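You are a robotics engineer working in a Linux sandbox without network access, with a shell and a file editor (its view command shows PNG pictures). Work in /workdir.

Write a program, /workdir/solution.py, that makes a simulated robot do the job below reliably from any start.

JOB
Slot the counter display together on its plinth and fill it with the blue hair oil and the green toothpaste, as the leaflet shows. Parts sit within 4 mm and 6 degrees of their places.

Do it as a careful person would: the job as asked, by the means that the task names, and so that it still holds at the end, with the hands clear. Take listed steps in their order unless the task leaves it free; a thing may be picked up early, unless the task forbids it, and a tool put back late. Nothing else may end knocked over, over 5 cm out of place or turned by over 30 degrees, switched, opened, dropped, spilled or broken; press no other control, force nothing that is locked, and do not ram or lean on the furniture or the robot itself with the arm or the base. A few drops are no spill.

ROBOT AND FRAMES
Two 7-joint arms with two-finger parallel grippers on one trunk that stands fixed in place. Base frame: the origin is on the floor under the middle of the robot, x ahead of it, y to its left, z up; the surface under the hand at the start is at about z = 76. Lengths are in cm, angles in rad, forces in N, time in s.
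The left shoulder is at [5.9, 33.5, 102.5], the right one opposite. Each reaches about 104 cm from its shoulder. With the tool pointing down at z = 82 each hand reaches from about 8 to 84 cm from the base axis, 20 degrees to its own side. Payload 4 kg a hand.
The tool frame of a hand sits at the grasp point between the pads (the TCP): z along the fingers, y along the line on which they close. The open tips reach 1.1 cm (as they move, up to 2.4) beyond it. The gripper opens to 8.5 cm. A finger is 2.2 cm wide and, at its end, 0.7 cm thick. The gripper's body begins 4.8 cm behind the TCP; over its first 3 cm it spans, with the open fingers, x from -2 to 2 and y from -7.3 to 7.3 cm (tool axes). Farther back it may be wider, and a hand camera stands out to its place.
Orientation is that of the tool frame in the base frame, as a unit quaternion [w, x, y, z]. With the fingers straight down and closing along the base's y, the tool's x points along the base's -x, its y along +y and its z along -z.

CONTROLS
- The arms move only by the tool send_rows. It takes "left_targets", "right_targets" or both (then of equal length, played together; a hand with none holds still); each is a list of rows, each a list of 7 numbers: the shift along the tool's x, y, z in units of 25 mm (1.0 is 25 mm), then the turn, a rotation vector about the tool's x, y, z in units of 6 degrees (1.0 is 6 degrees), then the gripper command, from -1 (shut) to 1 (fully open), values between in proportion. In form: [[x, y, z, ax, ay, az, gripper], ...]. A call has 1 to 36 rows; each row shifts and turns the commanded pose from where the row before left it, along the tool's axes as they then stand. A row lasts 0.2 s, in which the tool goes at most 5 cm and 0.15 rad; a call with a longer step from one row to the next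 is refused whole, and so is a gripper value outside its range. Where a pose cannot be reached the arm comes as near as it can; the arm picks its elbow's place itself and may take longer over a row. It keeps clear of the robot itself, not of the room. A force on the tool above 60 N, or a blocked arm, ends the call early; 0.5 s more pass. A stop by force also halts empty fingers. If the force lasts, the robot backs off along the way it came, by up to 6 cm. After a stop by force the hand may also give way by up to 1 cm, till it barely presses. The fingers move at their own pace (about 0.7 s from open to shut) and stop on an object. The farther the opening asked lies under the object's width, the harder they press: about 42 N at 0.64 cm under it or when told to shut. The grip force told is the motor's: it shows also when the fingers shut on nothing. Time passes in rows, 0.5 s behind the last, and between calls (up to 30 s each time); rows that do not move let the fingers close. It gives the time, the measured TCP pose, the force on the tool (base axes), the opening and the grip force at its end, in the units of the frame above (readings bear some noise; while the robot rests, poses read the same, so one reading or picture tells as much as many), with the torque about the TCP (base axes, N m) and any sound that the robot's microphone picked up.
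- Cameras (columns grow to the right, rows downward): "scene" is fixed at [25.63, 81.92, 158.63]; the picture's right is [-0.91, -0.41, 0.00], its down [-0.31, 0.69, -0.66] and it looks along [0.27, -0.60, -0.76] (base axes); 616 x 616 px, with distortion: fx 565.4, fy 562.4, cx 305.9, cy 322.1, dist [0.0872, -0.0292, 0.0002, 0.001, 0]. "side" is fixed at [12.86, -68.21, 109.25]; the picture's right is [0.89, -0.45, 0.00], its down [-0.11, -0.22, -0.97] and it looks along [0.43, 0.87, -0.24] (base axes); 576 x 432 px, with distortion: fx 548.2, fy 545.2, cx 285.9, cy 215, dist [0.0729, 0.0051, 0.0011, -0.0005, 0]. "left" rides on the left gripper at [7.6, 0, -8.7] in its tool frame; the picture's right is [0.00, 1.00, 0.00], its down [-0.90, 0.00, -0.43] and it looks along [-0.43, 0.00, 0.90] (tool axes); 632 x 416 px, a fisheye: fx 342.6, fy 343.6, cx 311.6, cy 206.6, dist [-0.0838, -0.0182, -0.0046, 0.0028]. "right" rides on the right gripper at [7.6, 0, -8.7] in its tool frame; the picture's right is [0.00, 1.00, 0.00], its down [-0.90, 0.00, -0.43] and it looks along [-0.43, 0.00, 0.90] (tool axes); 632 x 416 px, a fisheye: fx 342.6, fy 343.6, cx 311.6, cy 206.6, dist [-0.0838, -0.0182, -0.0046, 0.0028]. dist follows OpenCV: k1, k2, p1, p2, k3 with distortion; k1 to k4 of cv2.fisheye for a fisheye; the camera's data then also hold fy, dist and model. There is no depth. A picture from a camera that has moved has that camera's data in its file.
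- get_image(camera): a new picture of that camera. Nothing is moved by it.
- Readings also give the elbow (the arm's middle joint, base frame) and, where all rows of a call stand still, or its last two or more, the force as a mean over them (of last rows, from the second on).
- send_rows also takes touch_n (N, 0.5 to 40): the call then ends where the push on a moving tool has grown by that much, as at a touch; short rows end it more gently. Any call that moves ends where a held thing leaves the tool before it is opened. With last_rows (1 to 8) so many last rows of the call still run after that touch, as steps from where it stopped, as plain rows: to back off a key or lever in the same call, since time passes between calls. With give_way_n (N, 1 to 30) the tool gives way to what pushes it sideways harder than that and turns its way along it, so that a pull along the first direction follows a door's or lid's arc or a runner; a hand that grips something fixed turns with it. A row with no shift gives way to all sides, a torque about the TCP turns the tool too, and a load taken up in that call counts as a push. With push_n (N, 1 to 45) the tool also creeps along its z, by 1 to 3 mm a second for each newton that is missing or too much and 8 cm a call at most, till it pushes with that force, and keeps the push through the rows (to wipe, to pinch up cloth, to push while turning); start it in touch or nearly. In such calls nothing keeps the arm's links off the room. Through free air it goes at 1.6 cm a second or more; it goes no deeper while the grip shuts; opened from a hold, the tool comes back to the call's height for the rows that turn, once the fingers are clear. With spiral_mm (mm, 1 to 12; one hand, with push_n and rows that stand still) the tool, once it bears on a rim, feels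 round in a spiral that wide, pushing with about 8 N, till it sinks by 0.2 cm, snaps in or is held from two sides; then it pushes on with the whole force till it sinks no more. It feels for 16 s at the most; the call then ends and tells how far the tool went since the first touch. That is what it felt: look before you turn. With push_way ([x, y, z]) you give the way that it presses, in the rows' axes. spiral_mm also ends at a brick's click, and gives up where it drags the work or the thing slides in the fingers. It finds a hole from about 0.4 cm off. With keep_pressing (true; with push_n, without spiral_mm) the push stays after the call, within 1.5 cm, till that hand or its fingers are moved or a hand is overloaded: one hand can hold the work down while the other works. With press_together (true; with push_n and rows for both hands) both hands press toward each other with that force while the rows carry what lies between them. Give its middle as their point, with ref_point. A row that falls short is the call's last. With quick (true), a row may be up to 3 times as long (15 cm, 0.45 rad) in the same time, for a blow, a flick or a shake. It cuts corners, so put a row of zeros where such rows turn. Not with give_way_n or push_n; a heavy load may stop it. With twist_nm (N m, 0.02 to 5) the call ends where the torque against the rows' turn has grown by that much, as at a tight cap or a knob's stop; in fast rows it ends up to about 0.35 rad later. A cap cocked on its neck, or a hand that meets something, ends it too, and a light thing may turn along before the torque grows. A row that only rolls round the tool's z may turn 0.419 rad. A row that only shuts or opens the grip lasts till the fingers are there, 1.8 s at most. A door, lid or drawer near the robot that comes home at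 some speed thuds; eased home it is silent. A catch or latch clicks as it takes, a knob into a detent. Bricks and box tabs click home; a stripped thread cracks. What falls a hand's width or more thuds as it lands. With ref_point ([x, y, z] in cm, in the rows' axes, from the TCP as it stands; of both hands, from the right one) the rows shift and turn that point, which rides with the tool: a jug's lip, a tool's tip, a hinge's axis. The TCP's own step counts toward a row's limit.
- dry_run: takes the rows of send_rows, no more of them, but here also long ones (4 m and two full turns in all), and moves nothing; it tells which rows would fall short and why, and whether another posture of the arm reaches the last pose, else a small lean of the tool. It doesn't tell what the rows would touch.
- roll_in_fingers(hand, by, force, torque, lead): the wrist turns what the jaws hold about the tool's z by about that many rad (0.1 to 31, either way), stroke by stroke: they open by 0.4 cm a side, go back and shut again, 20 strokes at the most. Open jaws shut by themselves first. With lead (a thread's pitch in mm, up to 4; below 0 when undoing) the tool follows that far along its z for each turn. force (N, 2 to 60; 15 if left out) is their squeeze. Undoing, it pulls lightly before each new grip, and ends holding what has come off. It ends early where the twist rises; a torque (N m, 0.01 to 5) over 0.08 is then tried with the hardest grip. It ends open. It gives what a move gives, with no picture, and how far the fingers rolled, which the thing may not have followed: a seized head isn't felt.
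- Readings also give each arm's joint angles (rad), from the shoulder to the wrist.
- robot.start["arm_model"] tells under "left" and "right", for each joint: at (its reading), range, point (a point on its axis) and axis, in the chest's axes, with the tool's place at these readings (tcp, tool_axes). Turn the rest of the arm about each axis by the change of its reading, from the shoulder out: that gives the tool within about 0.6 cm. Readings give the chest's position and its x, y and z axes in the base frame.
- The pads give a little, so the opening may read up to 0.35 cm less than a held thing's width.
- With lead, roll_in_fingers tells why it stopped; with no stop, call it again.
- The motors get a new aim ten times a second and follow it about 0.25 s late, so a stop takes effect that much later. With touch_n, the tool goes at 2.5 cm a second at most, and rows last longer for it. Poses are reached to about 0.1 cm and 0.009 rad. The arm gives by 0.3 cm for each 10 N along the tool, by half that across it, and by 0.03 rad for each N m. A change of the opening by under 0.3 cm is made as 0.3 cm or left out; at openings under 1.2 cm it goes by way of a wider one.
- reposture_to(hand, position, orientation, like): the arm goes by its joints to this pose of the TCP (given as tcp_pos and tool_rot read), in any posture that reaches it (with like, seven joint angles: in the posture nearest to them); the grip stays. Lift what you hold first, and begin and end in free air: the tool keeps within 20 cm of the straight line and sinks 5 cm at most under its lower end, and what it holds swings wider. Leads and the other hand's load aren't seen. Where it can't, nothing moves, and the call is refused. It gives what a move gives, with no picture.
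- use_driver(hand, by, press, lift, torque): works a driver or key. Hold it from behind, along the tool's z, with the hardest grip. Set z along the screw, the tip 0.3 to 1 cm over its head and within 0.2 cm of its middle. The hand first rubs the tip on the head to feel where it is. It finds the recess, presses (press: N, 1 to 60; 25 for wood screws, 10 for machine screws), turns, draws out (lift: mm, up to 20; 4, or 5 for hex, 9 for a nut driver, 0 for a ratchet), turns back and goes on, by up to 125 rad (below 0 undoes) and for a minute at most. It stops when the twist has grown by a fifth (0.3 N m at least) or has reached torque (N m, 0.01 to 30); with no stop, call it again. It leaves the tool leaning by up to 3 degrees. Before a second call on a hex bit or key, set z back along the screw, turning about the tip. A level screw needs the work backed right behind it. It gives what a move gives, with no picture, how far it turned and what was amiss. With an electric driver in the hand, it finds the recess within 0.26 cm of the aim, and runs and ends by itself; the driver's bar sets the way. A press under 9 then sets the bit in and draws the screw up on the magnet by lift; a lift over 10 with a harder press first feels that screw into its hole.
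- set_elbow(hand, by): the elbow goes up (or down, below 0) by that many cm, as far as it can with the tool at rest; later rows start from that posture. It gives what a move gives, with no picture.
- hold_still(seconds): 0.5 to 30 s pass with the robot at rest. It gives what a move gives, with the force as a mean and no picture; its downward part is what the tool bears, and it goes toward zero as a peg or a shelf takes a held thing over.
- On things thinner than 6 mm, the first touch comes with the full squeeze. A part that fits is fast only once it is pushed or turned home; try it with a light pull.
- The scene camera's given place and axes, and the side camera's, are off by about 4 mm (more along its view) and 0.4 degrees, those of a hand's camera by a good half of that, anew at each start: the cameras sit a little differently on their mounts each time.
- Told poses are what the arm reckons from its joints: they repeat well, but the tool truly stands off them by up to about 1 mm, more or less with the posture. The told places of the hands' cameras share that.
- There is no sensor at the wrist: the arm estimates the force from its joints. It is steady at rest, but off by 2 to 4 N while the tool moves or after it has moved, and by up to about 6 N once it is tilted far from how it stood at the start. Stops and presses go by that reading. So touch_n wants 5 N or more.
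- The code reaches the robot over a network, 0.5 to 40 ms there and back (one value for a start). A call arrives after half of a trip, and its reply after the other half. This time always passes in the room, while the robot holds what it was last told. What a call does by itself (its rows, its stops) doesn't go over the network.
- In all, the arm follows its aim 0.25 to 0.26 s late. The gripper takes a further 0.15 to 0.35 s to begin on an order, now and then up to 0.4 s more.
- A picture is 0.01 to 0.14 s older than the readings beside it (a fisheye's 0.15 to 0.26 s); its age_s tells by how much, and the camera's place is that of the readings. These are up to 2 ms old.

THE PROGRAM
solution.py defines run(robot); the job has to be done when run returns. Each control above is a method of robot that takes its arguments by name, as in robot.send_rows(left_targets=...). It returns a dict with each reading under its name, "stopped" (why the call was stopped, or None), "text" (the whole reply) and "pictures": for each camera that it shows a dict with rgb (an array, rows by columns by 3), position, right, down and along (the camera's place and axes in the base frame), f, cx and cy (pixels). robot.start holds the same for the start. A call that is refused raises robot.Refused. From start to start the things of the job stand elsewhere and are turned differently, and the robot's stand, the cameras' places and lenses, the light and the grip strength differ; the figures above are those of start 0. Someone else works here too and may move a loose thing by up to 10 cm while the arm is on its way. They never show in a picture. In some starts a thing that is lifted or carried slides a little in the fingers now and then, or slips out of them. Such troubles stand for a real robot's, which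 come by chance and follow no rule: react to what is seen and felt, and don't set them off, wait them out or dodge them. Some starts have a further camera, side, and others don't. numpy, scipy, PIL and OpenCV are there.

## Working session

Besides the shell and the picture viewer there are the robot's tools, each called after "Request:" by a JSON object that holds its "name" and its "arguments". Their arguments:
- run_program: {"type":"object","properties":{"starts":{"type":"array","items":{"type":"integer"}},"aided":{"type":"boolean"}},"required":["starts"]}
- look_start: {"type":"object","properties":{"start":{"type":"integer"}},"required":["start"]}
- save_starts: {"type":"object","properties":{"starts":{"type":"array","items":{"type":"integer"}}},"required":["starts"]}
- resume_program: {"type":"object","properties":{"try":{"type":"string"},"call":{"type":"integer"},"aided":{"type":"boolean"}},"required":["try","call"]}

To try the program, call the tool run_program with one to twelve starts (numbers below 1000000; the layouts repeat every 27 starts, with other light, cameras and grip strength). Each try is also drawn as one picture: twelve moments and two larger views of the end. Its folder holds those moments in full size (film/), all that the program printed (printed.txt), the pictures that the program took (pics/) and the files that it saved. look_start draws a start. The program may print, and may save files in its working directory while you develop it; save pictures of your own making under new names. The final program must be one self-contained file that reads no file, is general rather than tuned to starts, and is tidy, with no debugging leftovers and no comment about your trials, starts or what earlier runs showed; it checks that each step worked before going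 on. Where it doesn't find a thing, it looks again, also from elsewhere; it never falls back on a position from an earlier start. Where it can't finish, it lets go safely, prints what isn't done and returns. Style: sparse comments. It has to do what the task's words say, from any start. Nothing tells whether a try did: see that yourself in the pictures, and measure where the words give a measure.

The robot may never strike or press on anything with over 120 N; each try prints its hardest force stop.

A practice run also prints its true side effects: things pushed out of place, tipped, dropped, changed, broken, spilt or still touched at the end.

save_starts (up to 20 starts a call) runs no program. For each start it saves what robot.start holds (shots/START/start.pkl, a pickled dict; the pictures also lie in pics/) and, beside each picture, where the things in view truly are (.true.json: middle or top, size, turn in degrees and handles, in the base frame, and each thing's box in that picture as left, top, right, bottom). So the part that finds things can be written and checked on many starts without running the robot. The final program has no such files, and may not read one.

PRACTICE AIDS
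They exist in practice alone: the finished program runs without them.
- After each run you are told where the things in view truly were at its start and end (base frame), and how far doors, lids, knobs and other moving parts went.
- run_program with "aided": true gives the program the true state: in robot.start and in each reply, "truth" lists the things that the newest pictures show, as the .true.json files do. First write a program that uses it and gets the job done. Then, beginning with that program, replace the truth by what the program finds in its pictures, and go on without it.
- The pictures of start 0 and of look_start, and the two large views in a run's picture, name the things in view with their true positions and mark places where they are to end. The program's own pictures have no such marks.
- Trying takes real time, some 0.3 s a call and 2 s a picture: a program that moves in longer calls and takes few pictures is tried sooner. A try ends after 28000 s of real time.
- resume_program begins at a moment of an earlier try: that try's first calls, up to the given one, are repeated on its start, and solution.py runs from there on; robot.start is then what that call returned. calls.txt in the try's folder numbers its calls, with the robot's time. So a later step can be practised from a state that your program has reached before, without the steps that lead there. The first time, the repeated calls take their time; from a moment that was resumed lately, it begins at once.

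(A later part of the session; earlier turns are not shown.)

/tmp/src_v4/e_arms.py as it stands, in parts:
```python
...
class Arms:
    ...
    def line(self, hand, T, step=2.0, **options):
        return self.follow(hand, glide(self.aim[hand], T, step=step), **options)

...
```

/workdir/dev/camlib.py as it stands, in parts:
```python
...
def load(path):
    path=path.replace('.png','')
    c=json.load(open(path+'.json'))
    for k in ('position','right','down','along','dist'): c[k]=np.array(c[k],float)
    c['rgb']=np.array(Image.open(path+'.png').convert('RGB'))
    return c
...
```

```bash
cd /workdir; sed -n 272,300p src/h_job.py; cat src/a_geom.py; cat src/c_hand.py
```

```text
        self.drag(things[0])
        raise Trouble(f"no arm can bring the {things[0].name} to its place", things[0])

    def drag(self, thing):
        arms = self.arms
        for (_, hand, _, T, *_), shift in drags(self.table, thing):
            self.park(other_hand(hand))
            arms.grip(hand, 0)
            if self.travel(hand, shifted(T, 3 * Z)):
                arms.line(hand, shifted(T, -0.5 * Z), 0.3, touch_n=6)
                arms.line(hand, shifted(arms.aim[hand], shift), 0.5, push_n=8, push_way=(-T[2, :3]).tolist())
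                note("dragged", hand, shift, arms.force(hand), arms.now["stopped"])
                arms.line(hand, shifted(arms.tool(hand), 5 * Z), 1.0)
                thing.T = shifted(thing.T, shift)
                return

    def take(self, hand, thing, grasp, way):
        """Closes a hand on a part, coming from that way; gives the grasp as it turned out."""
        arms, T = self.arms, thing.T @ grasp.T
        arms.grip(hand, grasp.open)
        stopped = (arms.line(hand, shifted(T, 4 * way)) or arms.line(hand, T, 0.5, touch_n=10)
                   or arms.trim(hand, T, np.zeros((1, 3)), 0.08))
        note("before grip", stopped, offset(T, arms.tool(hand)), thing=thing)
        if not stopped or apart(arms.tool(hand), T)[0] < 0.35:
            arms.grip(hand, grasp.shut)
            arms.rest()
            note("gripped", arms.width(hand), arms.now[hand + "_grasp_force"], arms.force(hand), thing=thing)
            if arms.holds(hand) and -0.37 < arms.width(hand) - grasp.width < 0.3:
                return grasp.at(grasp.T @ nudge(offset(T, arms.tool(hand)) * [1, 0, 1, 0, 1, 0]))
"""Builds the counter display and fills it, in the leaflet's order. Lengths are in cm, angles in rad."""
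import copy
import itertools
from collections import namedtuple
from functools import cached_property, lru_cache, partial

import cv2
import numpy as np
from scipy import ndimage, signal
from scipy.spatial.transform import Rotation

TABLE = 76.0
HANDS = ("left", "right")
X, Y, Z = np.eye(3)
DEG = np.pi / 180


class Trouble(Exception):
    """A step went wrong; the thing, if given, may not be where it was last seen."""

    def __init__(self, words, thing=None):
        super().__init__(words)
        self.thing = thing


# ---------------------------------------------------------------- poses

def rot(vector):
    return cv2.Rodrigues(np.asarray(vector, float))[0]


def rotvec(matrix):
    return Rotation.from_matrix(matrix[:3, :3]).as_rotvec()


def pose(position=(0, 0, 0), rotation=np.eye(3)):
    T = np.eye(4)
    T[:3, :3], T[:3, 3] = rotation, position
    return T


def inv(T):
    return np.linalg.inv(T)


def apply(T, points):
    return np.asarray(points, float) @ T[:3, :3].T + T[:3, 3]


def shifted(T, by):
    return pose(T[:3, 3] + by, T[:3, :3])


def nudge(six):
    return pose(six[:3], rot(six[3:]))


def offset(A, B):
    D = inv(A) @ B
    return np.r_[D[:3, 3], rotvec(D)]


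def apart(A, B):
    d = offset(A, B)
    return np.linalg.norm(d[:3]), np.linalg.norm(d[3:])


def unit(v):
    return v / (np.linalg.norm(v, axis=-1, keepdims=True) + 1e-12)


def wrap(angle):
    return (angle + np.pi) % (2 * np.pi) - np.pi


def heading(v):
    return np.arctan2(v[1], v[0])


class Boxes:
    """Oriented boxes, for lines of sight and for clearances."""

    def __init__(self, items):
        items = list(items)
        self.R = np.array([T[:3, :3] for T, _ in items], np.float32).reshape(-1, 3, 3)
        self.centre = np.array([T[:3, 3] for T, _ in items], np.float32).reshape(-1, 3)
        self.half = np.array([h for _, h in items], np.float32).reshape(-1, 3)

    def hit(self, eye, points, grow=0.0):
        """The share of the way from the eye to each point at which the first box is met, or 1."""
        if not len(self.half) or not len(points):
            return np.ones(len(points), np.float32)
        origin = ((eye - self.centre)[:, None] @ self.R).astype(np.float32)
        step = 1 / ((points - eye).astype(np.float32) @ self.R + 1e-9)
        middle, spread = -origin * step, (self.half[:, None] + grow) * np.abs(step)
        lo, hi = middle - spread, middle + spread
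        enter = np.maximum(np.maximum(lo[..., 0], lo[..., 1]), lo[..., 2])
        leave = np.minimum(np.minimum(hi[..., 0], hi[..., 1]), hi[..., 2])
        return np.where((enter < leave) & (enter < 1) & (enter > 0), enter, 1).min(0)

    def hide(self, eye, points, grow=0.0):
        return self.hit(eye, points, grow) < 1

    def gap(self, points, limit=6.0):
        lo, hi = points.min(0), points.max(0)
        span = (np.abs(self.R) @ self.half[..., None])[..., 0] + limit
        near = ((self.centre + span > lo) & (self.centre - span < hi)).all(1)
        if not near.any():
            return limit
        q = np.abs((points.astype(np.float32) - self.centre[near, None]) @ self.R[near]) - self.half[near, None]
        inside = np.minimum(np.maximum(np.maximum(q[..., 0], q[..., 1]), q[..., 2]), 0)
        out = np.maximum(q, 0)
        return min(limit, float((np.sqrt(np.einsum("bpk,bpk->bp", out, out)) + inside).min()))


def box(x0, x1, y0, y1, z0, z1):
    lo, hi = np.array([x0, y0, z0], float), np.array([x1, y1, z1], float)
    return pose((lo + hi) / 2), np.abs(hi - lo) / 2


def beam(a, b, half_x, half_y):
    a, b = np.asarray(a, float), np.asarray(b, float)
    z = unit(b - a)
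    y = unit(np.cross(z, X if abs(z[0]) < 0.9 else Y))
    return pose((a + b) / 2, np.c_[np.cross(y, z), y, z]), np.array([half_x, half_y, np.linalg.norm(b - a) / 2])


def moved(T, boxes):
    return [(T @ B, half) for B, half in boxes]


def lattice(boxes, step, inset=0.0, shell=False):
    out = []
    for T, half in boxes:
        half = np.maximum(half - inset, 0)
        axes = [np.linspace(-h, h, int(np.ceil(2 * h / step)) + 1) for h in half]
        grid = np.stack(np.meshgrid(*axes), -1).reshape(-1, 3)
        out.append(apply(T, grid[(np.abs(grid) > half - 1e-6).any(1)] if shell else grid))
    return np.vstack(out)


# ---------------------------------------------------------------- the robot's own shape

UPPER_ARM, FOREARM, WRIST = 42.1, 31.4, 31.0
LENS = np.array([7.6, 0, -8.7])
DOWN = np.diag([-1.0, 1, -1])


def tip(width):
    return np.sqrt(5.7 ** 2 - (width / 2 - 0.5) ** 2) - 3.26


def finger_boxes(width):
    y, z = width / 2, tip(width)
    boxes = []
    for s in (-1, 1):
        boxes += [box(-1.1, 1.1, s * y, s * (y + 0.7), z - 3.75, z),
                  box(-0.8, 0.8, s * (y + 0.7), s * (y + 1.3), z - 4.3, z - 0.6),
                  box(-1.4, 1.4, s * (y + 0.2), s * (y + 3.1), z - 5.7, z - 4.2),
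                  beam((0, s * (y + 0.9), z - 5.2), (0, s * 1.3, -8.4), 1.9, 0.6),
                  beam((0, s * (y + 2.6), z - 5.3), (0, s * 6.3, z - 10), 1.2, 0.6)]
    return boxes + [box(-1.6, 1.6, -3, 3, -6.5, -5), box(-2, 2, -5, 5, -10, -6.5)]


BODY_BOXES = [box(-3.7, 3.7, -3.7, 3.7, -15, -9.5), box(-4, 4, -4, 4, -WRIST - 3, -15), box(0, 8, -4.7, 4.7, -19, -14.5),
              box(6.3, 10, -1.5, 1.5, -12.3, -8.1), box(3, 8, -0.8, 0.8, -14, -10.7), box(-5.6, -3.3, -1.6, 1.6, -12, -8.3)]


def tool_pose(readings, hand):
    w, *xyz = readings[hand + "_tool_rot"]
    return pose(readings[hand + "_tcp_pos"], Rotation.from_quat([*xyz, w]).as_matrix())


def shoulder(hand):
    return np.array([5.9, 33.5 if hand == "left" else -33.5, 102.5])


def arm_boxes(readings, hand):
    T, elbow = tool_pose(readings, hand), np.array(readings[hand + "_elbow"])
    links = [beam(shoulder(hand) - 30 * Z, shoulder(hand), 6, 6), beam(shoulder(hand), elbow, 6.5, 6.5),
             beam(elbow, apply(T, -WRIST * Z), 6, 6), (pose(elbow), np.full(3, 6.5))]
    return moved(T, finger_boxes(readings[hand + "_width"]) + BODY_BOXES) + links
```

```bash
cd /workdir; cat src/g_plan.py; cat src/b_shapes.py
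```

```text
# ---------------------------------------------------------------- grasps

# Two faces that the pads can take, depth back from their tips; at the given tilts the part can be set in its place.
Pinch = namedtuple("Pinch", "contact axis width depth play tilts cost", defaults=((), 0))
Move = namedtuple("Move", "cost hand grasp T slot flip", defaults=(None, None))


def pinches(shape):
    if shape is CARTON:
        return [Pinch((0, 0, z), axis, width, 1.5, 1.4, tilts, cost)
                for z, tilts in ((9.6, range(0, 60, 8)), (8.4, (40, 48, 56)), (5.5, ()), (3.4, ()), (1.4, ()))
                for axis, width, cost in ((Y, 1.9, 0), (X, 2.1, 0.7))]
    if shape is BOTTLE:
        return ([Pinch((0, 0, 9.6), axis, 1.5, 1.05, 1.6, range(0, 60, 8)) for axis in (X, Y)]
                + [Pinch((0, 0, z), axis, width, 1.2, 1.4) for z in (1.7, 3.4, 5.2) for axis, width in ((X, 2.68), (Y, 1.88))])
    if shape is PANEL:
        return ([Pinch((0, 0.8, 5.3), X, 0.6, 1.7, 2.0, (24, 32)), Pinch((0, 5.1, 13.5), X, 0.6, 1.8, 2.0, (0, 8, 16), 5)]
                + [Pinch((0, y, z), X, 0.6, 1.2, 2.0) for y, z in ((-4, 2.5), (0, 1.8), (4.2, 2), (4.4, 6), (5.1, 10))]
                + [Pinch((0, 5.1, z), Y, 1.8, 1.2, 1.6) for z in (9.2, 10.2, 11.4, 12.8, 14.4, 16)]
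                + [Pinch((0, y, height / 2), Z, height, 1.2, 1.6) for y, height in ((-0.7, 6.6), (-3.4, 5.95), (-5.7, 4.6))])
    if shape is HEADER:
        return ([Pinch((x, 0, 5.8), Y, 0.4, 1.8, 2.2, range(0, 30, 8), abs(x) / 3) for x in (0, -3, 3, -5, 5)]
                + [Pinch((x, 0, z), Y, 0.4, 1.2, 2.2) for x, z in ((-10.7, 4), (10.7, 4), (-5, 1.7), (5, 1.7))]
                + [Pinch((x, 0, 3.75), Z, 7.5, 1.0, 1.0) for x in (0, -3, 3, -6, 6, -8.8, 8.8)])
    out = [Pinch((x, 0, 0.25), Y, 4.4, 1.5, 1.4, range(0, 30, 8) if shape is YELLOW and abs(x) < 4 else (), abs(x) / 2)
           for x in PITCH * np.arange(-2.5, 3, 0.5)]
    out += [Pinch((x, y, 0.25), Z, 0.5, 1.0, 2.0) for x in PITCH * np.arange(-2.5, 3) for y in (-1.2, 1.2)]
    return out + [Pinch((x, y, 0.25), Y, 1.1, 1.5, 1.0, (0, 8, 16) if abs(x) < 4 else (), abs(x) / 2)
                  for x in PITCH * np.arange(-2, 3) for y in (-1.66, 1.66) if shape is RED]


class Grasp:
    """T is the tool in the part's frame. A plate held by its edges can roll about the hinge."""

    def __init__(self, shape, pinch, side, tilt):
        y, z = side * pinch.axis, X if pinch.axis[2] else -Z
        axes = np.c_[np.cross(y, z), y, z] @ rot(-tilt * DEG * Y)
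        self.shape, self.contact, self.width, self.depth = shape, np.array(pinch.contact), pinch.width, pinch.depth
        if shape in (YELLOW, RED, BOTTLE) and abs(tilt) <= 60:
            self.depth = min(self.depth, (self.depth - 1.1 * abs(np.sin(tilt * DEG))) / np.cos(tilt * DEG))
        self.T = pose(self.contact - axes[:, 2] * (tip(self.width) - self.depth), axes)
        self.open, self.loose = self.width + pinch.play, self.width + 0.6
        self.shut = max(self.width - (0.25 if shape is CARTON else 0.7), 0)
        self.hinge = np.cross(y, np.eye(3)[np.argmin(shape.hi - shape.lo)]) * (shape not in (CARTON, BOTTLE))
        self.seats = tilt in pinch.tilts and (shape is not PANEL or side < 0)
        self.cost = pinch.cost + (tilt / 25) ** 2 * (3 if shape in (YELLOW, RED) else 1)

    def at(self, T, opening=None):
        grasp = copy.copy(self)
        grasp.T, grasp.open = T, opening or self.open
        return grasp

    @cached_property
    def possible(self):
        surface = apply(inv(self.T), np.vstack([self.shape.points[::2], self.shape.hull]))
        return self.depth > 0 and all(Boxes(finger_boxes(width) + BODY_BOXES).gap(surface, 1) > 0.03 for width in (self.loose, self.open))

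    def leaves_room(self, other):
        if not -0.65 < self.T[:3, 2] @ other.T[:3, 2] < 0.45 or np.linalg.norm(self.contact - other.contact) < 3 or not other.possible:
            return False
        hand = Boxes(moved(inv(other.T) @ self.T, finger_boxes(self.width) + finger_boxes(self.open) + BODY_BOXES))
        return hand.gap(BODY_POINTS, 3) > 2.5 and all(hand.gap(hand_points(other.open) - back * Z, 1) > 0.9 for back in (0, 3))


GRASPS = {shape: [Grasp(shape, pinch, side, tilt) for pinch in pinches(shape) for side in (1, -1)
                  for tilt in {*pinch.tilts, *range(-165, 181, 15)}] for shape in DEPTH}


def other_hand(hand):
    return HANDS[hand == "left"]


def upward(T):
    """The steepest way up between the pads."""
    return unit(Z - T[2, 1] * T[:3, 1])


def reaching(cost, grasp, T, lift, *where):
    for hand in HANDS:
        worst = max(0, *(strain(hand, shifted(T, up * Z)) for up in (0, lift)))
        if worst < 1:
            yield Move(cost + 2 * worst ** 2 + ramp(abs(wind(hand, T) - 165 * DEG), 150 * DEG, 180 * DEG), hand, grasp, T, *where)


def picks(table, thing, grasps, shift=0):
    """Ways to take a part where it lies, easiest first. The fingertips stop short of what it lies on."""
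    obstacles, place, out = table.obstacles(thing), shifted(thing.T, shift), []
    for grasp in grasps:
        T, less = place @ grasp.T, 0
        if T[2, 2] > -0.55 or not grasp.possible:
            continue
        tips = np.array([(x, y * (grasp.width / 2 + 0.3), tip(grasp.width)) for x in (-1.1, 1.1) for y in (-1, 1)])
        for _ in range(2):
            less += max(0.03 - obstacles.gap(apply(T, tips - less * Z), 1), 0) / -T[2, 2]
        if less > grasp.depth:
            continue
        T = T @ pose(-less * Z)
        body_gap = obstacles.gap(apply(T, BODY_POINTS), 3)
        for opening in (grasp.open, grasp.loose):
            gaps = [obstacles.gap(apply(T, hand_points(opening)) + up * upward(T), 1) for up in (0, 0.8, 2.5, 4)]
            if min(gaps) > 0.03 and body_gap > 0.8:
                cost = ramp(min(gaps[1:]), 0.8, 0) + 0.7 * ramp(body_gap, 2.5, 0.8) + 0.3 * less + (1 + T[2, 2]) + 2 * (opening < grasp.open)
                lever = np.linalg.norm((apply(thing.T, grasp.contact) - thing.middle)[:2])
                out += reaching(cost + lever / 15, grasp.at(inv(place) @ T, opening), T, 6)
                break
    return sorted(out, key=lambda move: move.cost)


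def puts(table, thing, slot, grasps, slack=0.0):
    """Ways to set a part into a slot, easiest first."""
    obstacles, out = table.obstacles(thing), []
    for grasp, flip in itertools.product([grasp for grasp in grasps if grasp.seats and grasp.possible], flips(thing.shape)):
        T = table.seat(thing.shape, slot) @ flip @ grasp.T
        gap, body_gap = (obstacles.gap(apply(T, points), 3) + slack for points in (hand_points(grasp.loose), BODY_POINTS))
        if gap > 0.02 and body_gap > 0.8:
            out += reaching(grasp.cost + 1.5 * ramp(gap, 0.8, 0) + 0.7 * ramp(body_gap, 2.5, 0.8), grasp, T, DEPTH[thing.shape] + 4, slot, flip)
    return sorted(out, key=lambda move: move.cost)


def takers(hand, grasp, goals):
    """Grasps for the other hand beside this one: first those that can set the part, then those that can pass it back."""
    ready = dict.fromkeys(goal.grasp for goal in goals if goal.hand != hand)
    yield from ((0, taker) for taker in ready if grasp.leaves_room(taker))
    wanted = list(dict.fromkeys(goal.grasp for goal in goals))[:6]
    for taker in sorted(GRASPS[grasp.shape], key=lambda g: abs(g.T[:3, 2] @ grasp.T[:3, 2]) + np.linalg.norm(g.contact - g.shape.middle) / 10):
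        if any(taker.leaves_room(goal) for goal in wanted) and grasp.leaves_room(taker):
            yield 1, taker


def meetings(table, hand, giver, taker):
    """Poses of a part in the air at which both hands have it, each leaning in from its own side."""
    left, right = (grasp.T[:3, 2] for grasp in ((giver, taker) if hand == "left" else (taker, giver)))
    down, across = unit(left + right), unit(right - left)
    frame = pose((giver.contact + taker.contact) / 2, np.c_[np.cross(across, down), across, down])
    ahead = np.clip(table.area[0, 0] + 10, 46, 54)
    for z, tilt, yaw, x in itertools.product((94, 100, 107, 114), (15, 40, -10), (0, -25, 25), (ahead, ahead - 8)):
        yield pose((x, 0, z), aimed(yaw * DEG, tilt * DEG)) @ inv(frame)


def way_out(table, thing):
    """The shift that frees a part from what it stands in or lies under, so that it can go straight up."""
    hull = apply(thing.T, thing.shape.hull)
    ways = sorted((way for way in (*thing.T[:3, :3].T, *-thing.T[:3, :3].T) if way[2] > -0.1), key=lambda way: -way[2])
    obstacles = table.obstacles(thing)
    least = min(obstacles.gap(hull), 0) - 0.2
    if least < -0.7:
        return 3 * ways[0]
    for length, way in itertools.product((0, 2, 4, 6, 9, 12), ways):
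        steps = [s * way for s in np.arange(0, length, 0.5)] + [length * way + s * Z for s in np.arange(0, 9, 0.25)]
        if all(obstacles.gap(hull + step, 1) > least for step in steps):
            return (length + 0.5) * way + 0.2 * Z if length else 0 * Z
    return 0 * Z


def drags(table, thing):
    """Ways to draw a part, with shut fingertips on its top, to where they can get round it; each with its shift."""
    hull, obstacles = apply(thing.T, thing.shape.hull), table.obstacles(thing)
    least, middle, along = min(obstacles.gap(hull), 0) - 0.25, hull.mean(0), thing.T[:3, :3] @ thing.shape.axis
    bounds = np.vstack([table.area, middle[:2]]) - middle[:2]
    shifts, touches = [], []
    for length, angle in itertools.product((1.5, 4, 8, 12), range(0, 360, 20)):
        shift = np.r_[np.clip(length * rot(angle * DEG * Z)[:2, 0], bounds.min(0), bounds.max(0)), 0]
        if all(obstacles.gap(hull + s * shift, 1) > least for s in np.linspace(0, 1, 12)):
            shifts.append((len(picks(table, thing, GRASPS[thing.shape], shift)) / (4 + length), shift))
    for aside, yaw, tilt in itertools.product((0, -3.5, 3.5), range(0, 360, 30), (0, 20, 40)):
        top = hull[np.linalg.norm(hull - middle - aside * along - Z, axis=1).argmin()]
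        touches += reaching(abs(aside) + tilt / 20, None, pose(top, aimed(yaw * DEG, tilt * DEG)) @ pose(-tip(0) * Z), 4)
    for worth, shift in sorted(shifts, key=lambda option: -option[0]):
        clear = (move for move in sorted(touches, key=lambda move: move.cost) if worth and all(
            obstacles.gap(apply(move.T, hand_points(0)) + step, 1) > 0.15 for step in (3 * Z, 0, shift / 2, shift)))
        yield from ((move, shift) for move in itertools.islice(clear, 2))

# ---------------------------------------------------------------- the parts; each has its origin in the middle of its foot

SPAN = 10.8                       # grooves, shelf slots and header notches, from the middle
PITCH = 3.8
PLINTH_TOP, GROOVE_FLOOR = 2.2, 0.6
RED_TAB, YELLOW_TAB, FORK = (-3.4, 4.6), (1.7, 6.6), (5.1, 14.0)    # y and z of the seats on a side panel
TAB, NOTCH = 1.35, 1.5


def prism(loops, axis, lo, hi):
    """Edges of an extruded outline (anticlockwise) with holes (clockwise): ends, face normals, sharpness."""
    w, u, v = np.roll(np.eye(3), -axis, 0)
    edges = []
    for loop in loops:
        corners = np.array([a * u + b * v for a, b in loop])
        ends = np.roll(corners, -1, 0)
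        normals = unit(np.cross(ends - corners, w))
        for a, b, n, before in zip(corners, ends, normals, np.roll(normals, 1, 0)):
            edges += [(a + lo * w, b + lo * w, n, -w, True), (a + hi * w, b + hi * w, n, w, True),
                      (a + lo * w, a + hi * w, n, before, n @ before < 0.6)]
    return edges


def oblong(x, y, length, width, radius=0.0):
    loop = []
    for k, (sx, sy) in enumerate(((1, 1), (-1, 1), (-1, -1), (1, -1))):
        for a in (k + np.linspace(0, 1, 3 if radius else 1)) * np.pi / 2:
            loop.append((x + sx * (length / 2 - radius) + radius * np.cos(a),
                         y + sy * (width / 2 - radius) + radius * np.sin(a)))
    return loop


def loft(sections, sides=24):
    """Edges of a smooth body through sections of (height, half length, half width, squareness)."""
    a = (np.arange(sides) + 0.5) * 2 * np.pi / sides
    c, s = np.cos(a), np.sin(a)
    rings = [np.c_[rx * np.sign(c) * np.abs(c) ** (2 / e), ry * np.sign(s) * np.abs(s) ** (2 / e), np.full(sides, z)]
             for z, rx, ry, e in sections]
    normals = [unit(np.cross(np.roll(low, -1, 0) - low, high - low)) for low, high in zip(rings, rings[1:])]
    edges = [(low[i], high[i], n[i], n[i - 1], False) for low, high, n in zip(rings, rings[1:], normals) for i in range(sides)]
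    for ring, below, above in zip(rings, [[-Z] * sides] + normals, normals + [[Z] * sides]):
        edges += [(ring[i - 1], ring[i], below[i - 1], above[i - 1], below[i - 1] @ above[i - 1] < 0.2) for i in range(sides)]
    return edges


class Shape:
    """Prints are edges at which the colour ends within a face; it lies to their right."""

    def __init__(self, colour, edges, boxes, patches=None, prints=(), step=0.3):
        rows = []
        for k, (a, b, n1, n2, sharp) in enumerate([*edges, *prints]):
            count = max(1, int(round(np.linalg.norm(b - a) / step)))
            rows += [np.r_[a + (b - a) * (i + 0.5) / count, (b - a) / count, n1, n2, sharp, k >= len(edges)] for i in range(count)]
        rows = np.array(rows)
        self.points, self.along, self.n1, self.n2 = (rows[:, i:i + 3] for i in (0, 3, 6, 9))
        self.sharp, self.printed = rows[:, 12:].T > 0
        self.outward = np.where(self.printed[:, None], np.cross(self.n1, self.along), self.n1 + self.n2)
        self.colour, self.boxes, self.solid = colour, boxes, Boxes(boxes)
        self.paint = np.random.default_rng(0).permutation(lattice(patches or boxes, 0.7, inset=0.3))
        self.hull = lattice(boxes, 1.0, shell=True)
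        self.lo, self.hi = self.hull.min(0), self.hull.max(0)
        self.middle, self.axis = (self.lo + self.hi) / 2, np.eye(3)[np.argmax(self.hi - self.lo)]


class Bulk:
    """Something that only hides and obstructs."""
    colour = None

    def __init__(self, *boxes):
        self.boxes = list(boxes)


def plinth_shape():
    edges = prism([oblong(0, 0, 25, 15)], 2, 0, PLINTH_TOP)
    for x in (-SPAN, SPAN):
        edges += prism([oblong(x, 0, 0.9, 12.4)[::-1]], 2, GROOVE_FLOOR, PLINTH_TOP)[1::3]
    return Shape("wood", edges, [box(-12.5, 12.5, -7.5, 7.5, 0, PLINTH_TOP)],
                 [box(-10, 10, -7.3, 7.3, PLINTH_TOP, PLINTH_TOP)], step=0.4)


def panel_shape():
    def tab(y, z):
        return [(y + 0.9, z), (y + 0.9, z + 0.95), (y + 0.65, z + TAB), (y - 0.65, z + TAB), (y - 0.9, z + 0.95), (y - 0.9, z)]

    low, high = RED_TAB[1], YELLOW_TAB[1]
    outline = [(-6, 0), (6, 0), (6, 16.5), (5.55, 16.5), (5.4, 16.2), (5.4, FORK[1]), (4.8, FORK[1]), (4.8, 16.2), (4.65, 16.5),
               (4.2, 16.5), (4.2, high), *tab(*YELLOW_TAB), (-0.8, high), (-0.8, low), *tab(*RED_TAB), (-6, low)]
    blocks = [(-6, 6, 0, low), (-0.8, 6, low, high), (4.2, 6, high, FORK[1]), (4.2, 4.6, FORK[1], 16.5), (5.6, 6, FORK[1], 16.5)]
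    blocks += [(y - 0.75, y + 0.75, z, z + 1.2) for y, z in (RED_TAB, YELLOW_TAB)]
    return Shape("navy", prism([outline], 0, -0.3, 0.3), [box(-0.3, 0.3, *b) for b in blocks])


def shelf_shape(colour, length, width, radius):
    holes = [(-SPAN, 0.95, 2.12, 0)] + [(i * PITCH, length, width, radius) for i in range(-2, 3)] + [(SPAN, 0.95, 2.12, 0)]
    loops = [oblong(0, 0, 24, 4.4)] + [oblong(x, 0, *size)[::-1] for x, *size in holes]
    cuts = [-12] + [x + s * l / 2 for x, l, _, _ in holes for s in (-1, 1)] + [12]
    boxes = [box(-12, 12, s * width / 2, s * 2.2, 0, 0.5) for s in (-1, 1)]
    boxes += [box(a, b, -width / 2 - 0.1, width / 2 + 0.1, 0, 0.5) for a, b in zip(cuts[::2], cuts[1::2])]
    return Shape(colour, prism(loops, 2, 0, 0.5), boxes)


def header_shape():
    def notch(x):
        return [(x - 0.6, 0), (x - 0.4, 0.6), (x - 0.4, NOTCH), (x + 0.4, NOTCH), (x + 0.4, 0.6), (x + 0.6, 0)]

    outline = [(-12.5, 0), *notch(-SPAN), *notch(SPAN), (12.5, 0), (12.5, 7.5), (-12.5, 7.5)]
    blocks = [(-12.5, 12.5, NOTCH, 7.5), (-10.1, 10.1, 0, NOTCH), (-12.5, -11.5, 0, NOTCH), (11.5, 12.5, 0, NOTCH)]
    return Shape("navy", prism([[(z, x) for x, z in outline[::-1]]], 1, -0.2, 0.2),
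                 [box(a, b, -0.2, 0.2, c, d) for a, b, c, d in blocks])


def bottle_shape():
    body = loft([(0, 1.12, 0.75, 3.3), (0.55, 1.33, 0.93, 3.3), (6.5, 1.33, 0.93, 3.3), (7.3, 1.06, 0.82, 2.8), (8.6, 0.5, 0.48, 2)])
    edges = [edge for edge in body if edge[0][2] < 8] + loft([(8.62, 0.78, 0.78, 2), (10.55, 0.78, 0.78, 2)])
    label = [(x, 0.93 * (1 - abs(x / 1.33) ** 3.3) ** 0.3, z) for z, s in ((0.9, 1.02), (5.75, -1.02)) for x in np.linspace(-s, s, 5)]
    prints = [(a, b, s * Y, s * Y, True) for s in (-1, 1) for corners in [np.multiply(label, [s, s, 1])]
              for a, b in zip(corners, np.roll(corners, 1, 0))]
    boxes = [box(-1.27, 1.27, -0.4, 0.4, 0.6, 6.4), box(-0.9, 0.9, -0.82, 0.82, 0.5, 6.6), box(-0.35, 0.35, -0.35, 0.35, 0, 9),
             box(-0.53, 0.53, -0.53, 0.53, 8.62, 10.5)]
    patches = [box(-0.9, 0.9, -0.7, 0.7, 5.9, 8.1), box(-1.2, 1.2, -0.7, 0.7, 0, 1), *(box(s, 1.3 * s, -0.4, 0.4, 1, 6) for s in (-1, 1))]
    return Shape("blue", edges, boxes, patches, prints, step=0.2)


PLINTH, PANEL, HEADER = plinth_shape(), panel_shape(), header_shape()
YELLOW, RED = shelf_shape("yellow", 2.45, 2.22, 0), shelf_shape("red", 3.05, 2.25, 0.5)
CARTON = Shape("green", prism([oblong(0, 0, 2.1, 1.9)], 2, 0, 11), [box(-1.05, 1.05, -0.95, 0.95, 0, 11)], step=0.2)
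BOTTLE = bottle_shape()
```

```bash
cd /workdir; cat dev/lg.py; python3 dev/lg.py 16_20 480 700 | cut -c1-220 | head -90
```

```text
#!/usr/bin/env python3
"""lg RUN lo hi [all]: compact log"""
import sys,re,glob
r,_,st=sys.argv[1].partition('_'); lo,hi=map(int,sys.argv[2:4]); full=len(sys.argv)>4
for l in open(glob.glob(f'/workdir/runs/{int(r):03d}_start{st}')[0]+'/log.txt'):
    m=re.match(r'\[(\d+) t\d+ p\d+\] (.*)',l)
    if not m: print(l.rstrip()[:150]) if lo<=n<=hi and full else None; continue
    n,t=int(m[1]),m[2].strip()
    if not lo<=n<=hi: continue
    if not full:
        if re.match('bearers|watch|seated|before grip None|entry 0|SOUND',t): continue
        if t.startswith('confirm') and float(t.split()[-2])>=.6: continue
    for a,b in (('toothpaste ',''),('hair oil ',''),('(1 is at the shoulder); ',''),('hand would fall short: ',''),('the ',''),('stopped in row','row')): t=t.replace(a,b)
    t=re.sub(r'(?<=\d)\.0+\b','',re.sub(r'(?<!\d)-?\.00','0',t))
    if t.startswith('loose'): t=re.sub(r'\[([. 0-9]{25,})\]',lambda m:'top'+str(sorted(m[1].split())[::-1][:3]).replace("'",''),t)
    t=re.sub(r'row \d+(, \d+)+','rows',t)
    print(n,t[:95 if t.startswith('dry') else 230])
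480 dry left rows (row 17: joint 1 at its end short by 0.5 cm and 0.035 rad; another post
480 travel left [55.17 -3.89 91.21] no clear way
481 dry left rows (row 17: joint 1 at its end short by 2.8 cm and 0.209 rad; another posture of t
482 dry left rows (row 17: joint 1 at its end short by 2.4 cm and 0.175 rad; another posture
483 dry left rows (row 19: joint 1 at its end short by 1.4 cm and 0.052 rad; another posture of arm
484 dry left rows (row 9: joint 1 at its end short by 1.6 cm and 0.052 rad; another posture of arm
484 travel left [55.10 -3.94 91.21] no clear way
485 dry left rows (row 17: joint 1 at its end short by 2.8 cm and 0.209 rad; another posture of t
486 dry left rows (row 17: joint 1 at its end short by 2.4 cm and 0.175 rad; another posture
487 dry left rows (row 19: joint 1 at its end short by 1.4 cm and 0.052 rad; another posture of arm
488 dry left rows (row 9: joint 1 at its end short by 1.6 cm and 0.052 rad; another posture of arm
488 travel left [55.10 -3.94 91.21] no clear way
489 dry left rows (row 17: joint 1 at its end short by 2.8 cm and 0.209 rad; another posture of t
490 dry left rows (row 17: joint 1 at its end short by 2.4 cm and 0.175 rad; another posture
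491 dry left rows (row 19: joint 1 at its end short by 1.4 cm and 0.052 rad; another posture of arm
492 dry left rows (row 9: joint 1 at its end short by 1.6 cm and 0.052 rad; another posture of arm
492 travel left [55.10 -3.94 91.21] no clear way
493 dry left rows (row 16: joint 1 at its end short by 2.4 cm and 0.175 rad; another posture of t
494 dry left rows (row 16: joint 1 at its end short by 2 cm and 0.14 rad; another posture o
495 dry left rows (row 19: joint 1 at its end short by 1.3 cm and 0.052 rad; another posture of arm
496 dry left rows (row 9: joint 1 at its end short by 1.6 cm and 0.07 rad; another posture of arm
496 travel left [55.01 -3.98 91.21] no clear way
497 dry left rows (row 16: joint 1 at its end short by 2.4 cm and 0.175 rad; another posture of t
498 dry left rows (row 16: joint 1 at its end short by 2 cm and 0.14 rad; another posture o
499 dry left rows (row 19: joint 1 at its end short by 1.3 cm and 0.052 rad; another posture of arm
500 dry left rows (row 9: joint 1 at its end short by 1.6 cm and 0.07 rad; another posture of arm
500 travel left [55.01 -3.98 91.21] no clear way
501 dry left rows (row 16: joint 1 at its end short by 2.4 cm and 0.175 rad; another posture of t
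502 dry left rows (row 16: joint 1 at its end short by 2 cm and 0.14 rad; another posture o
503 dry left rows (row 19: joint 1 at its end short by 1.3 cm and 0.052 rad; another posture of arm
504 dry left rows (row 9: joint 1 at its end short by 1.6 cm and 0.07 rad; another posture of arm
504 travel left [55.01 -3.98 91.21] no clear way
505 dry left rows (row 13: joint 1 at its end short by 3.6 cm and 0.244 rad; another post
506 dry left rows (row 12: joint 1 at its end short by 1 cm and 0.052 rad; anot
507 dry left rows (row 8: joint 1 at its end short by 2 cm and 0.087 rad; another posture of
508 dry left rows (row 8: joint 1, 6 at its end short by 3 cm and 0.122 rad; another post
508 travel left [54.92 -7.63 90.56] no clear way
509 dry left rows (row 13: joint 1 at its end short by 3.6 cm and 0.244 rad; another post
510 dry left rows (row 12: joint 1 at its end short by 1 cm and 0.052 rad; anot
511 dry left rows (row 8: joint 1 at its end short by 2 cm and 0.087 rad; another posture of
512 dry left rows (row 8: joint 1, 6 at its end short by 3 cm and 0.122 rad; another post
512 travel left [54.92 -7.63 90.56] no clear way
513 dry left rows (row 13: joint 1 at its end short by 3.6 cm and 0.244 rad; another post
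514 dry left rows (row 12: joint 1 at its end short by 1 cm and 0.052 rad; anot
515 dry left rows (row 8: joint 1 at its end short by 2 cm and 0.087 rad; another posture of
516 dry left rows (row 8: joint 1, 6 at its end short by 3 cm and 0.122 rad; another post
516 travel left [54.92 -7.63 90.56] no clear way
517 dry left rows (row 12: joint 1 at its end short by 3.6 cm and 0.227 rad; another post
518 dry left rows (row 12: joint 1 at its end short by 2.6 cm and 0.175 rad; another
519 dry left rows (row 9: joint 1 at its end short by 0.9 cm and 0.035 rad; another posture of
520 dry left rows (row 9: joint 1, 7 at its end short by 1.8 cm and 0.07 rad; another post
520 travel left [53.89 -7.49 90.56] no clear way
521 dry left rows (row 12: joint 1 at its end short by 3.6 cm and 0.227 rad; another post
522 dry left rows (row 12: joint 1 at its end short by 2.6 cm and 0.175 rad; another
523 dry left rows (row 9: joint 1 at its end short by 0.9 cm and 0.035 rad; another posture of
524 dry left rows (row 9: joint 1, 7 at its end short by 1.8 cm and 0.07 rad; another post
524 travel left [53.89 -7.49 90.56] no clear way
525 dry left rows (row 12: joint 1 at its end short by 3.6 cm and 0.227 rad; another post
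526 dry left rows (row 12: joint 1 at its end short by 2.6 cm and 0.175 rad; another
527 dry left rows (row 9: joint 1 at its end short by 0.9 cm and 0.035 rad; another posture of
528 dry left rows (row 9: joint 1, 7 at its end short by 1.8 cm and 0.07 rad; another post
528 travel left [53.89 -7.49 90.56] no clear way
529 dry left rows (row 12: joint 1 at its end short by 3.4 cm and 0.209 rad; another posture
534 print [0 0 0 0 0 0 0 0] | T 54.9 -3.7 78.8 y-24 t71 d[.02 .06 -.09] -4.1 myt71
538 print [1 0 0 0 0 0 0 0] | T 54.9 -3.7 78.8 y-24 t71 d[.02 .06 -.09] -4.1 myt71
539 plan carton left None .51 [0 0 5.50] [.97 0 -.26] 192.54 True
550 gripped 1.89 5.40 [.30 -.20 1] | T 54.8 -3.8 78.7 y-24 t71 d[-.03 .09 .05] -3.2 myt72
550 way out [0 0 0]
551 meet right [0 0 9.60] [-.14 0 -.99] True [39.43 1.77 92.97] [-.13 -.66 -.74] [-.13 .66 -.74]
561 load <-.03 .04 .12|1.7 -0.8 -0.3> [1.02 1]  | T 39.4 1 92.2 y-97 t35 d[-.09 .10 .02] 2.3 myt36
567 gripped 1.89 5.50 [-.20 .10 -.40] | T 39.4 1 92.2 y-96 t35 d[0 .08 0] 0.2 myt36
572 dry right rows (row 5: joint 1 at its end short by 2.4 cm and 0.087 rad; another posture of arm
573 dry right rows (row 5: joint 1 at its end short by 2.6 cm and 0.105 rad; another posture of arm
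574 dry right rows (row 15: joint 1 at its end short by 0.3 cm and 0.052
575 dry right rows (row 17: joint 1 at its end short by 0.4 cm and 0.122 rad; ano
576 dry right rows (row 5: joint 1 at its end short by 1 cm and 0.052 rad; another posture of arm r
576 meet left [0 0 5.50] [0 1 0] False [40.29 -2.14 96.06] [-.12 .71 -.70] [-.12 -.71 -.70]
586 load <-.01 .08 -.07|-0 1 -0.7> [1.02 .95]  | T 39.1 1.4 92.6 y-174 t49 d[-.02 .04 .12] 1.4 myt49
592 gripped 2.11 4.80 [.70 -1.50 1] | T 39.1 1.4 92.6 y-173 t49 d[-.05 .08 .08] 0.4 myt49
596 meet right [0 0 9.60] [.14 0 -.99] True [39.75 2.08 93.15] [-.12 -.71 -.70] [-.12 .71 -.70]
605 load <-.09 .05 .05|-0.3 -0.6 -0> [1.03 1.01]  | T 39.7 1.4 92.5 y174 t45 d[-.13 .04 -.01] 0.2 myt45
611 gripped 1.89 4 [.50 -.10 0] | T 39.7 1.4 92.5 y174 t44 d[-.06 .05 -.02] 0.1 myt45
616 dry right rows (row 9: joint 1 at its end short by 0.7 cm and 0.052 rad; another posture of arm
617 dry right rows (row 10: joint 1 at its end short by 0.6 cm and 0.052 rad; another posture of ar
618 dry right rows (row 10: joint 1 at its end short by 0.8 cm and 0.087 rad; another posture of
619 dry right rows (row 11: joint 1 at its end short by 0.8 cm and 0.105 rad; another posture of th
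620 dry right rows (row 12: joint 1 at its end short by 1.1 cm and 0.14 rad; another posture of arm
620 meet left [0 0 5.50] [0 1 0] False [39.74 -2.08 96.08] [-.12 .71 -.70] [-.12 -.71 -.70]
629 load <-.03 -.02 -.03|0.1 -0.3 -0.1> [.98 .96]  | T 39.7 1.3 92.6 y174 t44 d[-.05 .09 -.04] 0.3 myt44
635 gripped 2.07 4.80 [.80 .20 2.40] | T 39.8 1.3 92.6 y174 t44 d[-.15 .10 -.03] 0.3 myt44
```

```bash
cd /workdir; cat > dev/joints.py <<'E'
#!/usr/bin/env python3
"""joints RUN...: plot of joint angles over the calls"""
import sys,glob,pickle,numpy as np,cv2
rows=[]
for a in sys.argv[1:]:
    r,_,st=a.partition('_'); calls=pickle.load(open(glob.glob(f'/workdir/runs/{int(r):03d}_start{st}')[0]+'/calls.pkl','rb'))
    row=[]
    for h in ('left','right'):
        q=np.array([c[2][h+'_joint angles'] for c in calls if c[2] and h+'_joint angles' in c[2]])
        im=np.full((130,600,3),255,np.uint8)
        for v in (-3.05,-1.57,0,1.57,3.05): cv2.line(im,(0,int(65-20*v)),(600,int(65-20*v)),(210,210,210))
        for j,c in ((0,(0,0,255)),(1,(0,150,0)),(2,(255,0,0)),(4,(200,0,200))):
            cv2.polylines(im,[np.c_[np.linspace(0,595,len(q)),65-20*q[:,j]].astype(np.int32)],False,c,1)
        cv2.putText(im,a+' '+h,(3,12),0,.4,(0,0,0)); row.append(im)
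    rows.append(np.hstack(row))
cv2.imwrite('/tmp/j.png',np.vstack(rows))
E
python3 dev/joints.py 15_39 15_37 15_31 15_41 16_21 16_22 16_17 16_20
```

```text
(no output)
```

View /tmp/j.png

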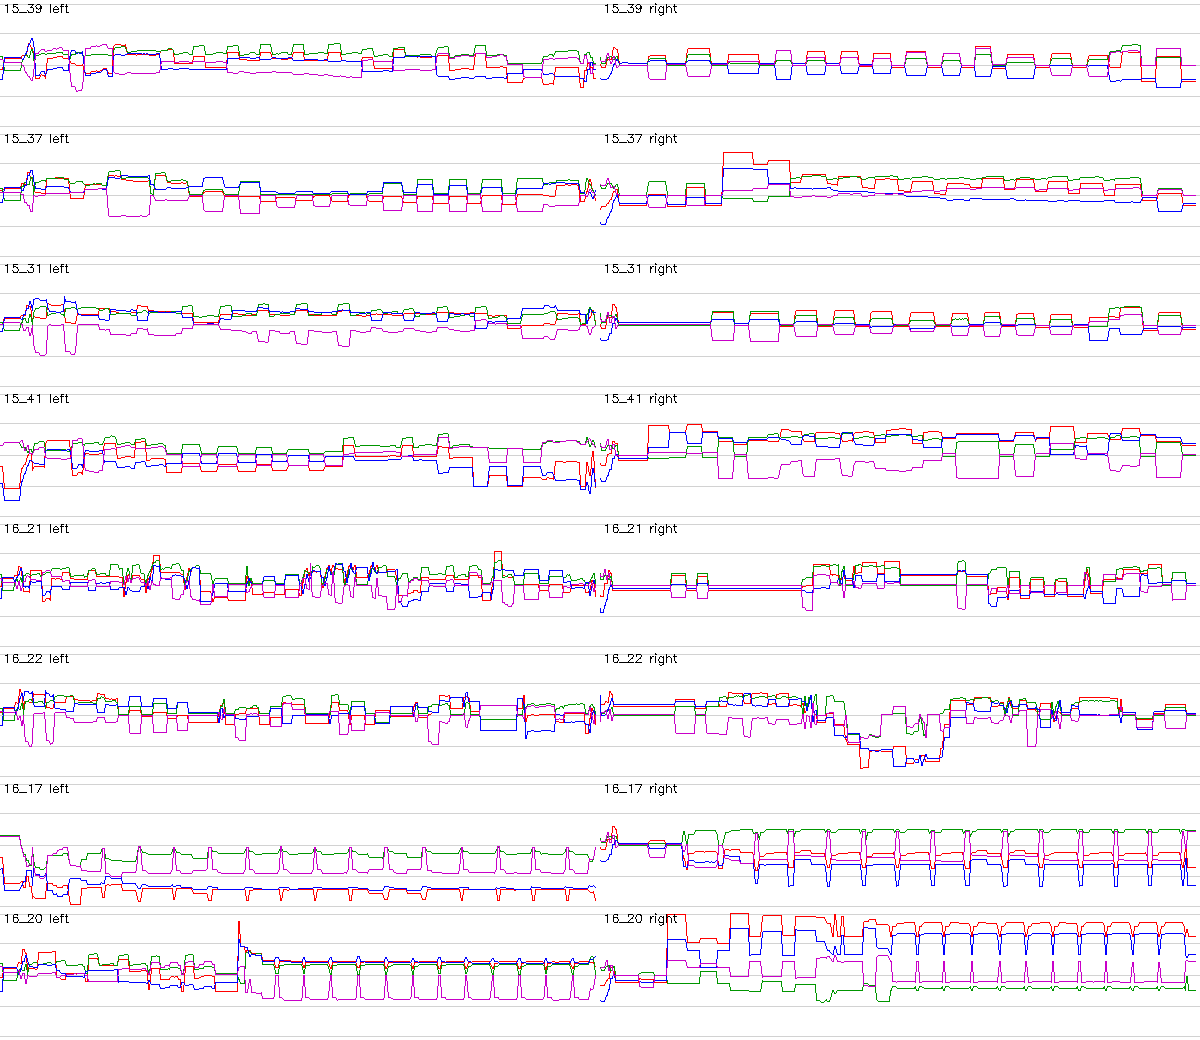

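```bash
cd /workdir; python3 - <<'E'
import pickle,json,glob,numpy as np
np.set_printoptions(precision=0,suppress=True,linewidth=200)
for s in range(27):
    st=pickle.load(open(f'shots/{s}/start.pkl','rb'))
    th={}
    for f in glob.glob(f'shots/{s}/**/*.true.json',recursive=True):
        d=json.load(open(f)); d=d['things'] if isinstance(d,dict) else d
        for t in d: th[t['name']]=t
    if s==0: print({k:(v['centre'],v.get('size')) for k,v in th.items()})
    known=('display plinth','yellow shelf','green toothpaste carton')
    print(s,np.array(st['pictures']['scene']['position']),np.array(st['pictures']['side']['position']) if 'side' in st['pictures'] else '-',*[np.array(th[k]['centre'][:2]) for k in known if k in th], [(k[:9],*map(round,v['centre'][:2]),round(v['centre'][2]+v['size'][2]/2)) for k,v in th.items() if 'size' in v and v['centre'][2]+v['size'][2]/2>88 and 'panel' not in k])
E
```

```text
{'display plinth': ([48.3, 18.1, 77.1], [25.0, 15.0, 2.2]), 'blue side panel': ([52.4, 40.2, 84.8], [0.6, 12.0, 16.5]), 'red shelf': ([41.9, -12.6, 77.8], [24.0, 4.4, 0.5]), 'yellow shelf': ([49.4, -11.5, 77.8], [24.0, 4.4, 0.5]), 'header card': ([36.5, 47.8, 80.2], [25.0, 0.4, 7.5]), 'blue hair oil bottle': ([58.5, -21.0, 81.8], [2.7, 1.9, 10.5]), 'green toothpaste carton': ([64.4, -22.2, 82.1], [2.1, 1.9, 11.0])}
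0 [ 26.  82. 159.] [ 13. -68. 109.] [48. 18.] [ 49. -12.] [ 64. -22.] []
1 [ 13.  82. 151.] [ 13. -65. 120.] [51. 21.] [54. -8.] [ 70. -20.] []
2 [  5. 113. 157.] [ 14. -80. 111.] [50. 10.] [ 49. -21.] [ 65. -30.] []
3 [  6. 118. 164.] [ 12. -72. 110.] [48. 20.] [ 47. -12.] [ 63. -21.] []
4 [  1. -35. 146.] [-21.  90. 117.] [48. 27.] [48.  1.] [67. -8.] []
5 [ 89.  79. 157.] [ -6.  96. 108.] [58. 27.] [58. -7.] [ 73. -16.] []
6 [ 88.  56. 163.] [ 15. 104. 129.] [41. 25.] [46. -1.] [ 62. -14.] []
7 [ -4. -37. 153.] [  8. 101. 111.] [50. 20.] [ 49. -14.] [ 68. -19.] []
8 [ 65. -60. 146.] [ 30. 105. 110.] [61. 17.] [ 59. -12.] [ 75. -24.] []
9 [ 27.  91. 148.] [ 99. -56. 116.] [57. 21.] [59. -9.] [ 74. -19.] []
10 [ 82. -52. 157.] [ 19.  94. 127.] [59. 14.] [ 58. -19.] [ 73. -26.] []
11 [ 22.  74. 152.] [  6. -67. 120.] [60. 10.] [ 59. -19.] [ 74. -30.] []
12 [ 11.  97. 143.] [ 22. -62. 123.] [55. 24.] [49. -7.] [ 62. -17.] []
13 [ 94. -58. 178.] [ 32. 109. 132.] [50. 25.] [54. -0.] [ 67. -14.] []
14 [ 25.  91. 149.] [ 24. -68. 107.] [45. 22.] [50. -6.] [ 67. -17.] []
15 [ 12.  89. 138.] [ 85. -56. 130.] [58. 20.] [55. -9.] [ 71. -18.] []
16 [  3.  80. 154.] [-34. 119. 120.] [46. 25.] [48. -5.] [ 71. -14.] []
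17 [ 79. -25. 163.] [-19.  90. 113.] [44. 23.] [48. -4.] [ 67. -10.] []
18 [ -6. -33. 159.] [  4. -96. 141.] [45. 22.] [44. -6.] [ 59. -21.] []
19 [ -5.  87. 139.] [-42. 151. 158.] [60. 27.] [53. -1.] [ 69. -12.] []
20 [ 64. -55. 153.] [ 12.  98. 118.] [47. 15.] [ 54. -17.] [ 70. -17.] []
21 [  4. -21. 168.] [ 13. 138. 125.] [46. 24.] [48. -5.] [ 64. -18.] []
22 [ 87. -44. 159.] [  3. -77. 113.] [50. 14.] [ 47. -14.] [ 65. -32.] []
23 [ 30.  89. 145.] [  10. -118.  114.] [56. 14.] [ 53. -16.] [ 70. -27.] []
24 [ 34.  90. 152.] [-53. 141. 144.] [62. 24.] [57. -9.] [ 73. -20.] []
25 [ 27.  99. 144.] [-36. 118. 126.] [55. 28.] [50. -8.] [ 65. -12.] []
26 [ -6. 138. 199.] [ 19. 136. 135.] [56. 24.] [ 59. -14.] [ 72. -15.] []
```

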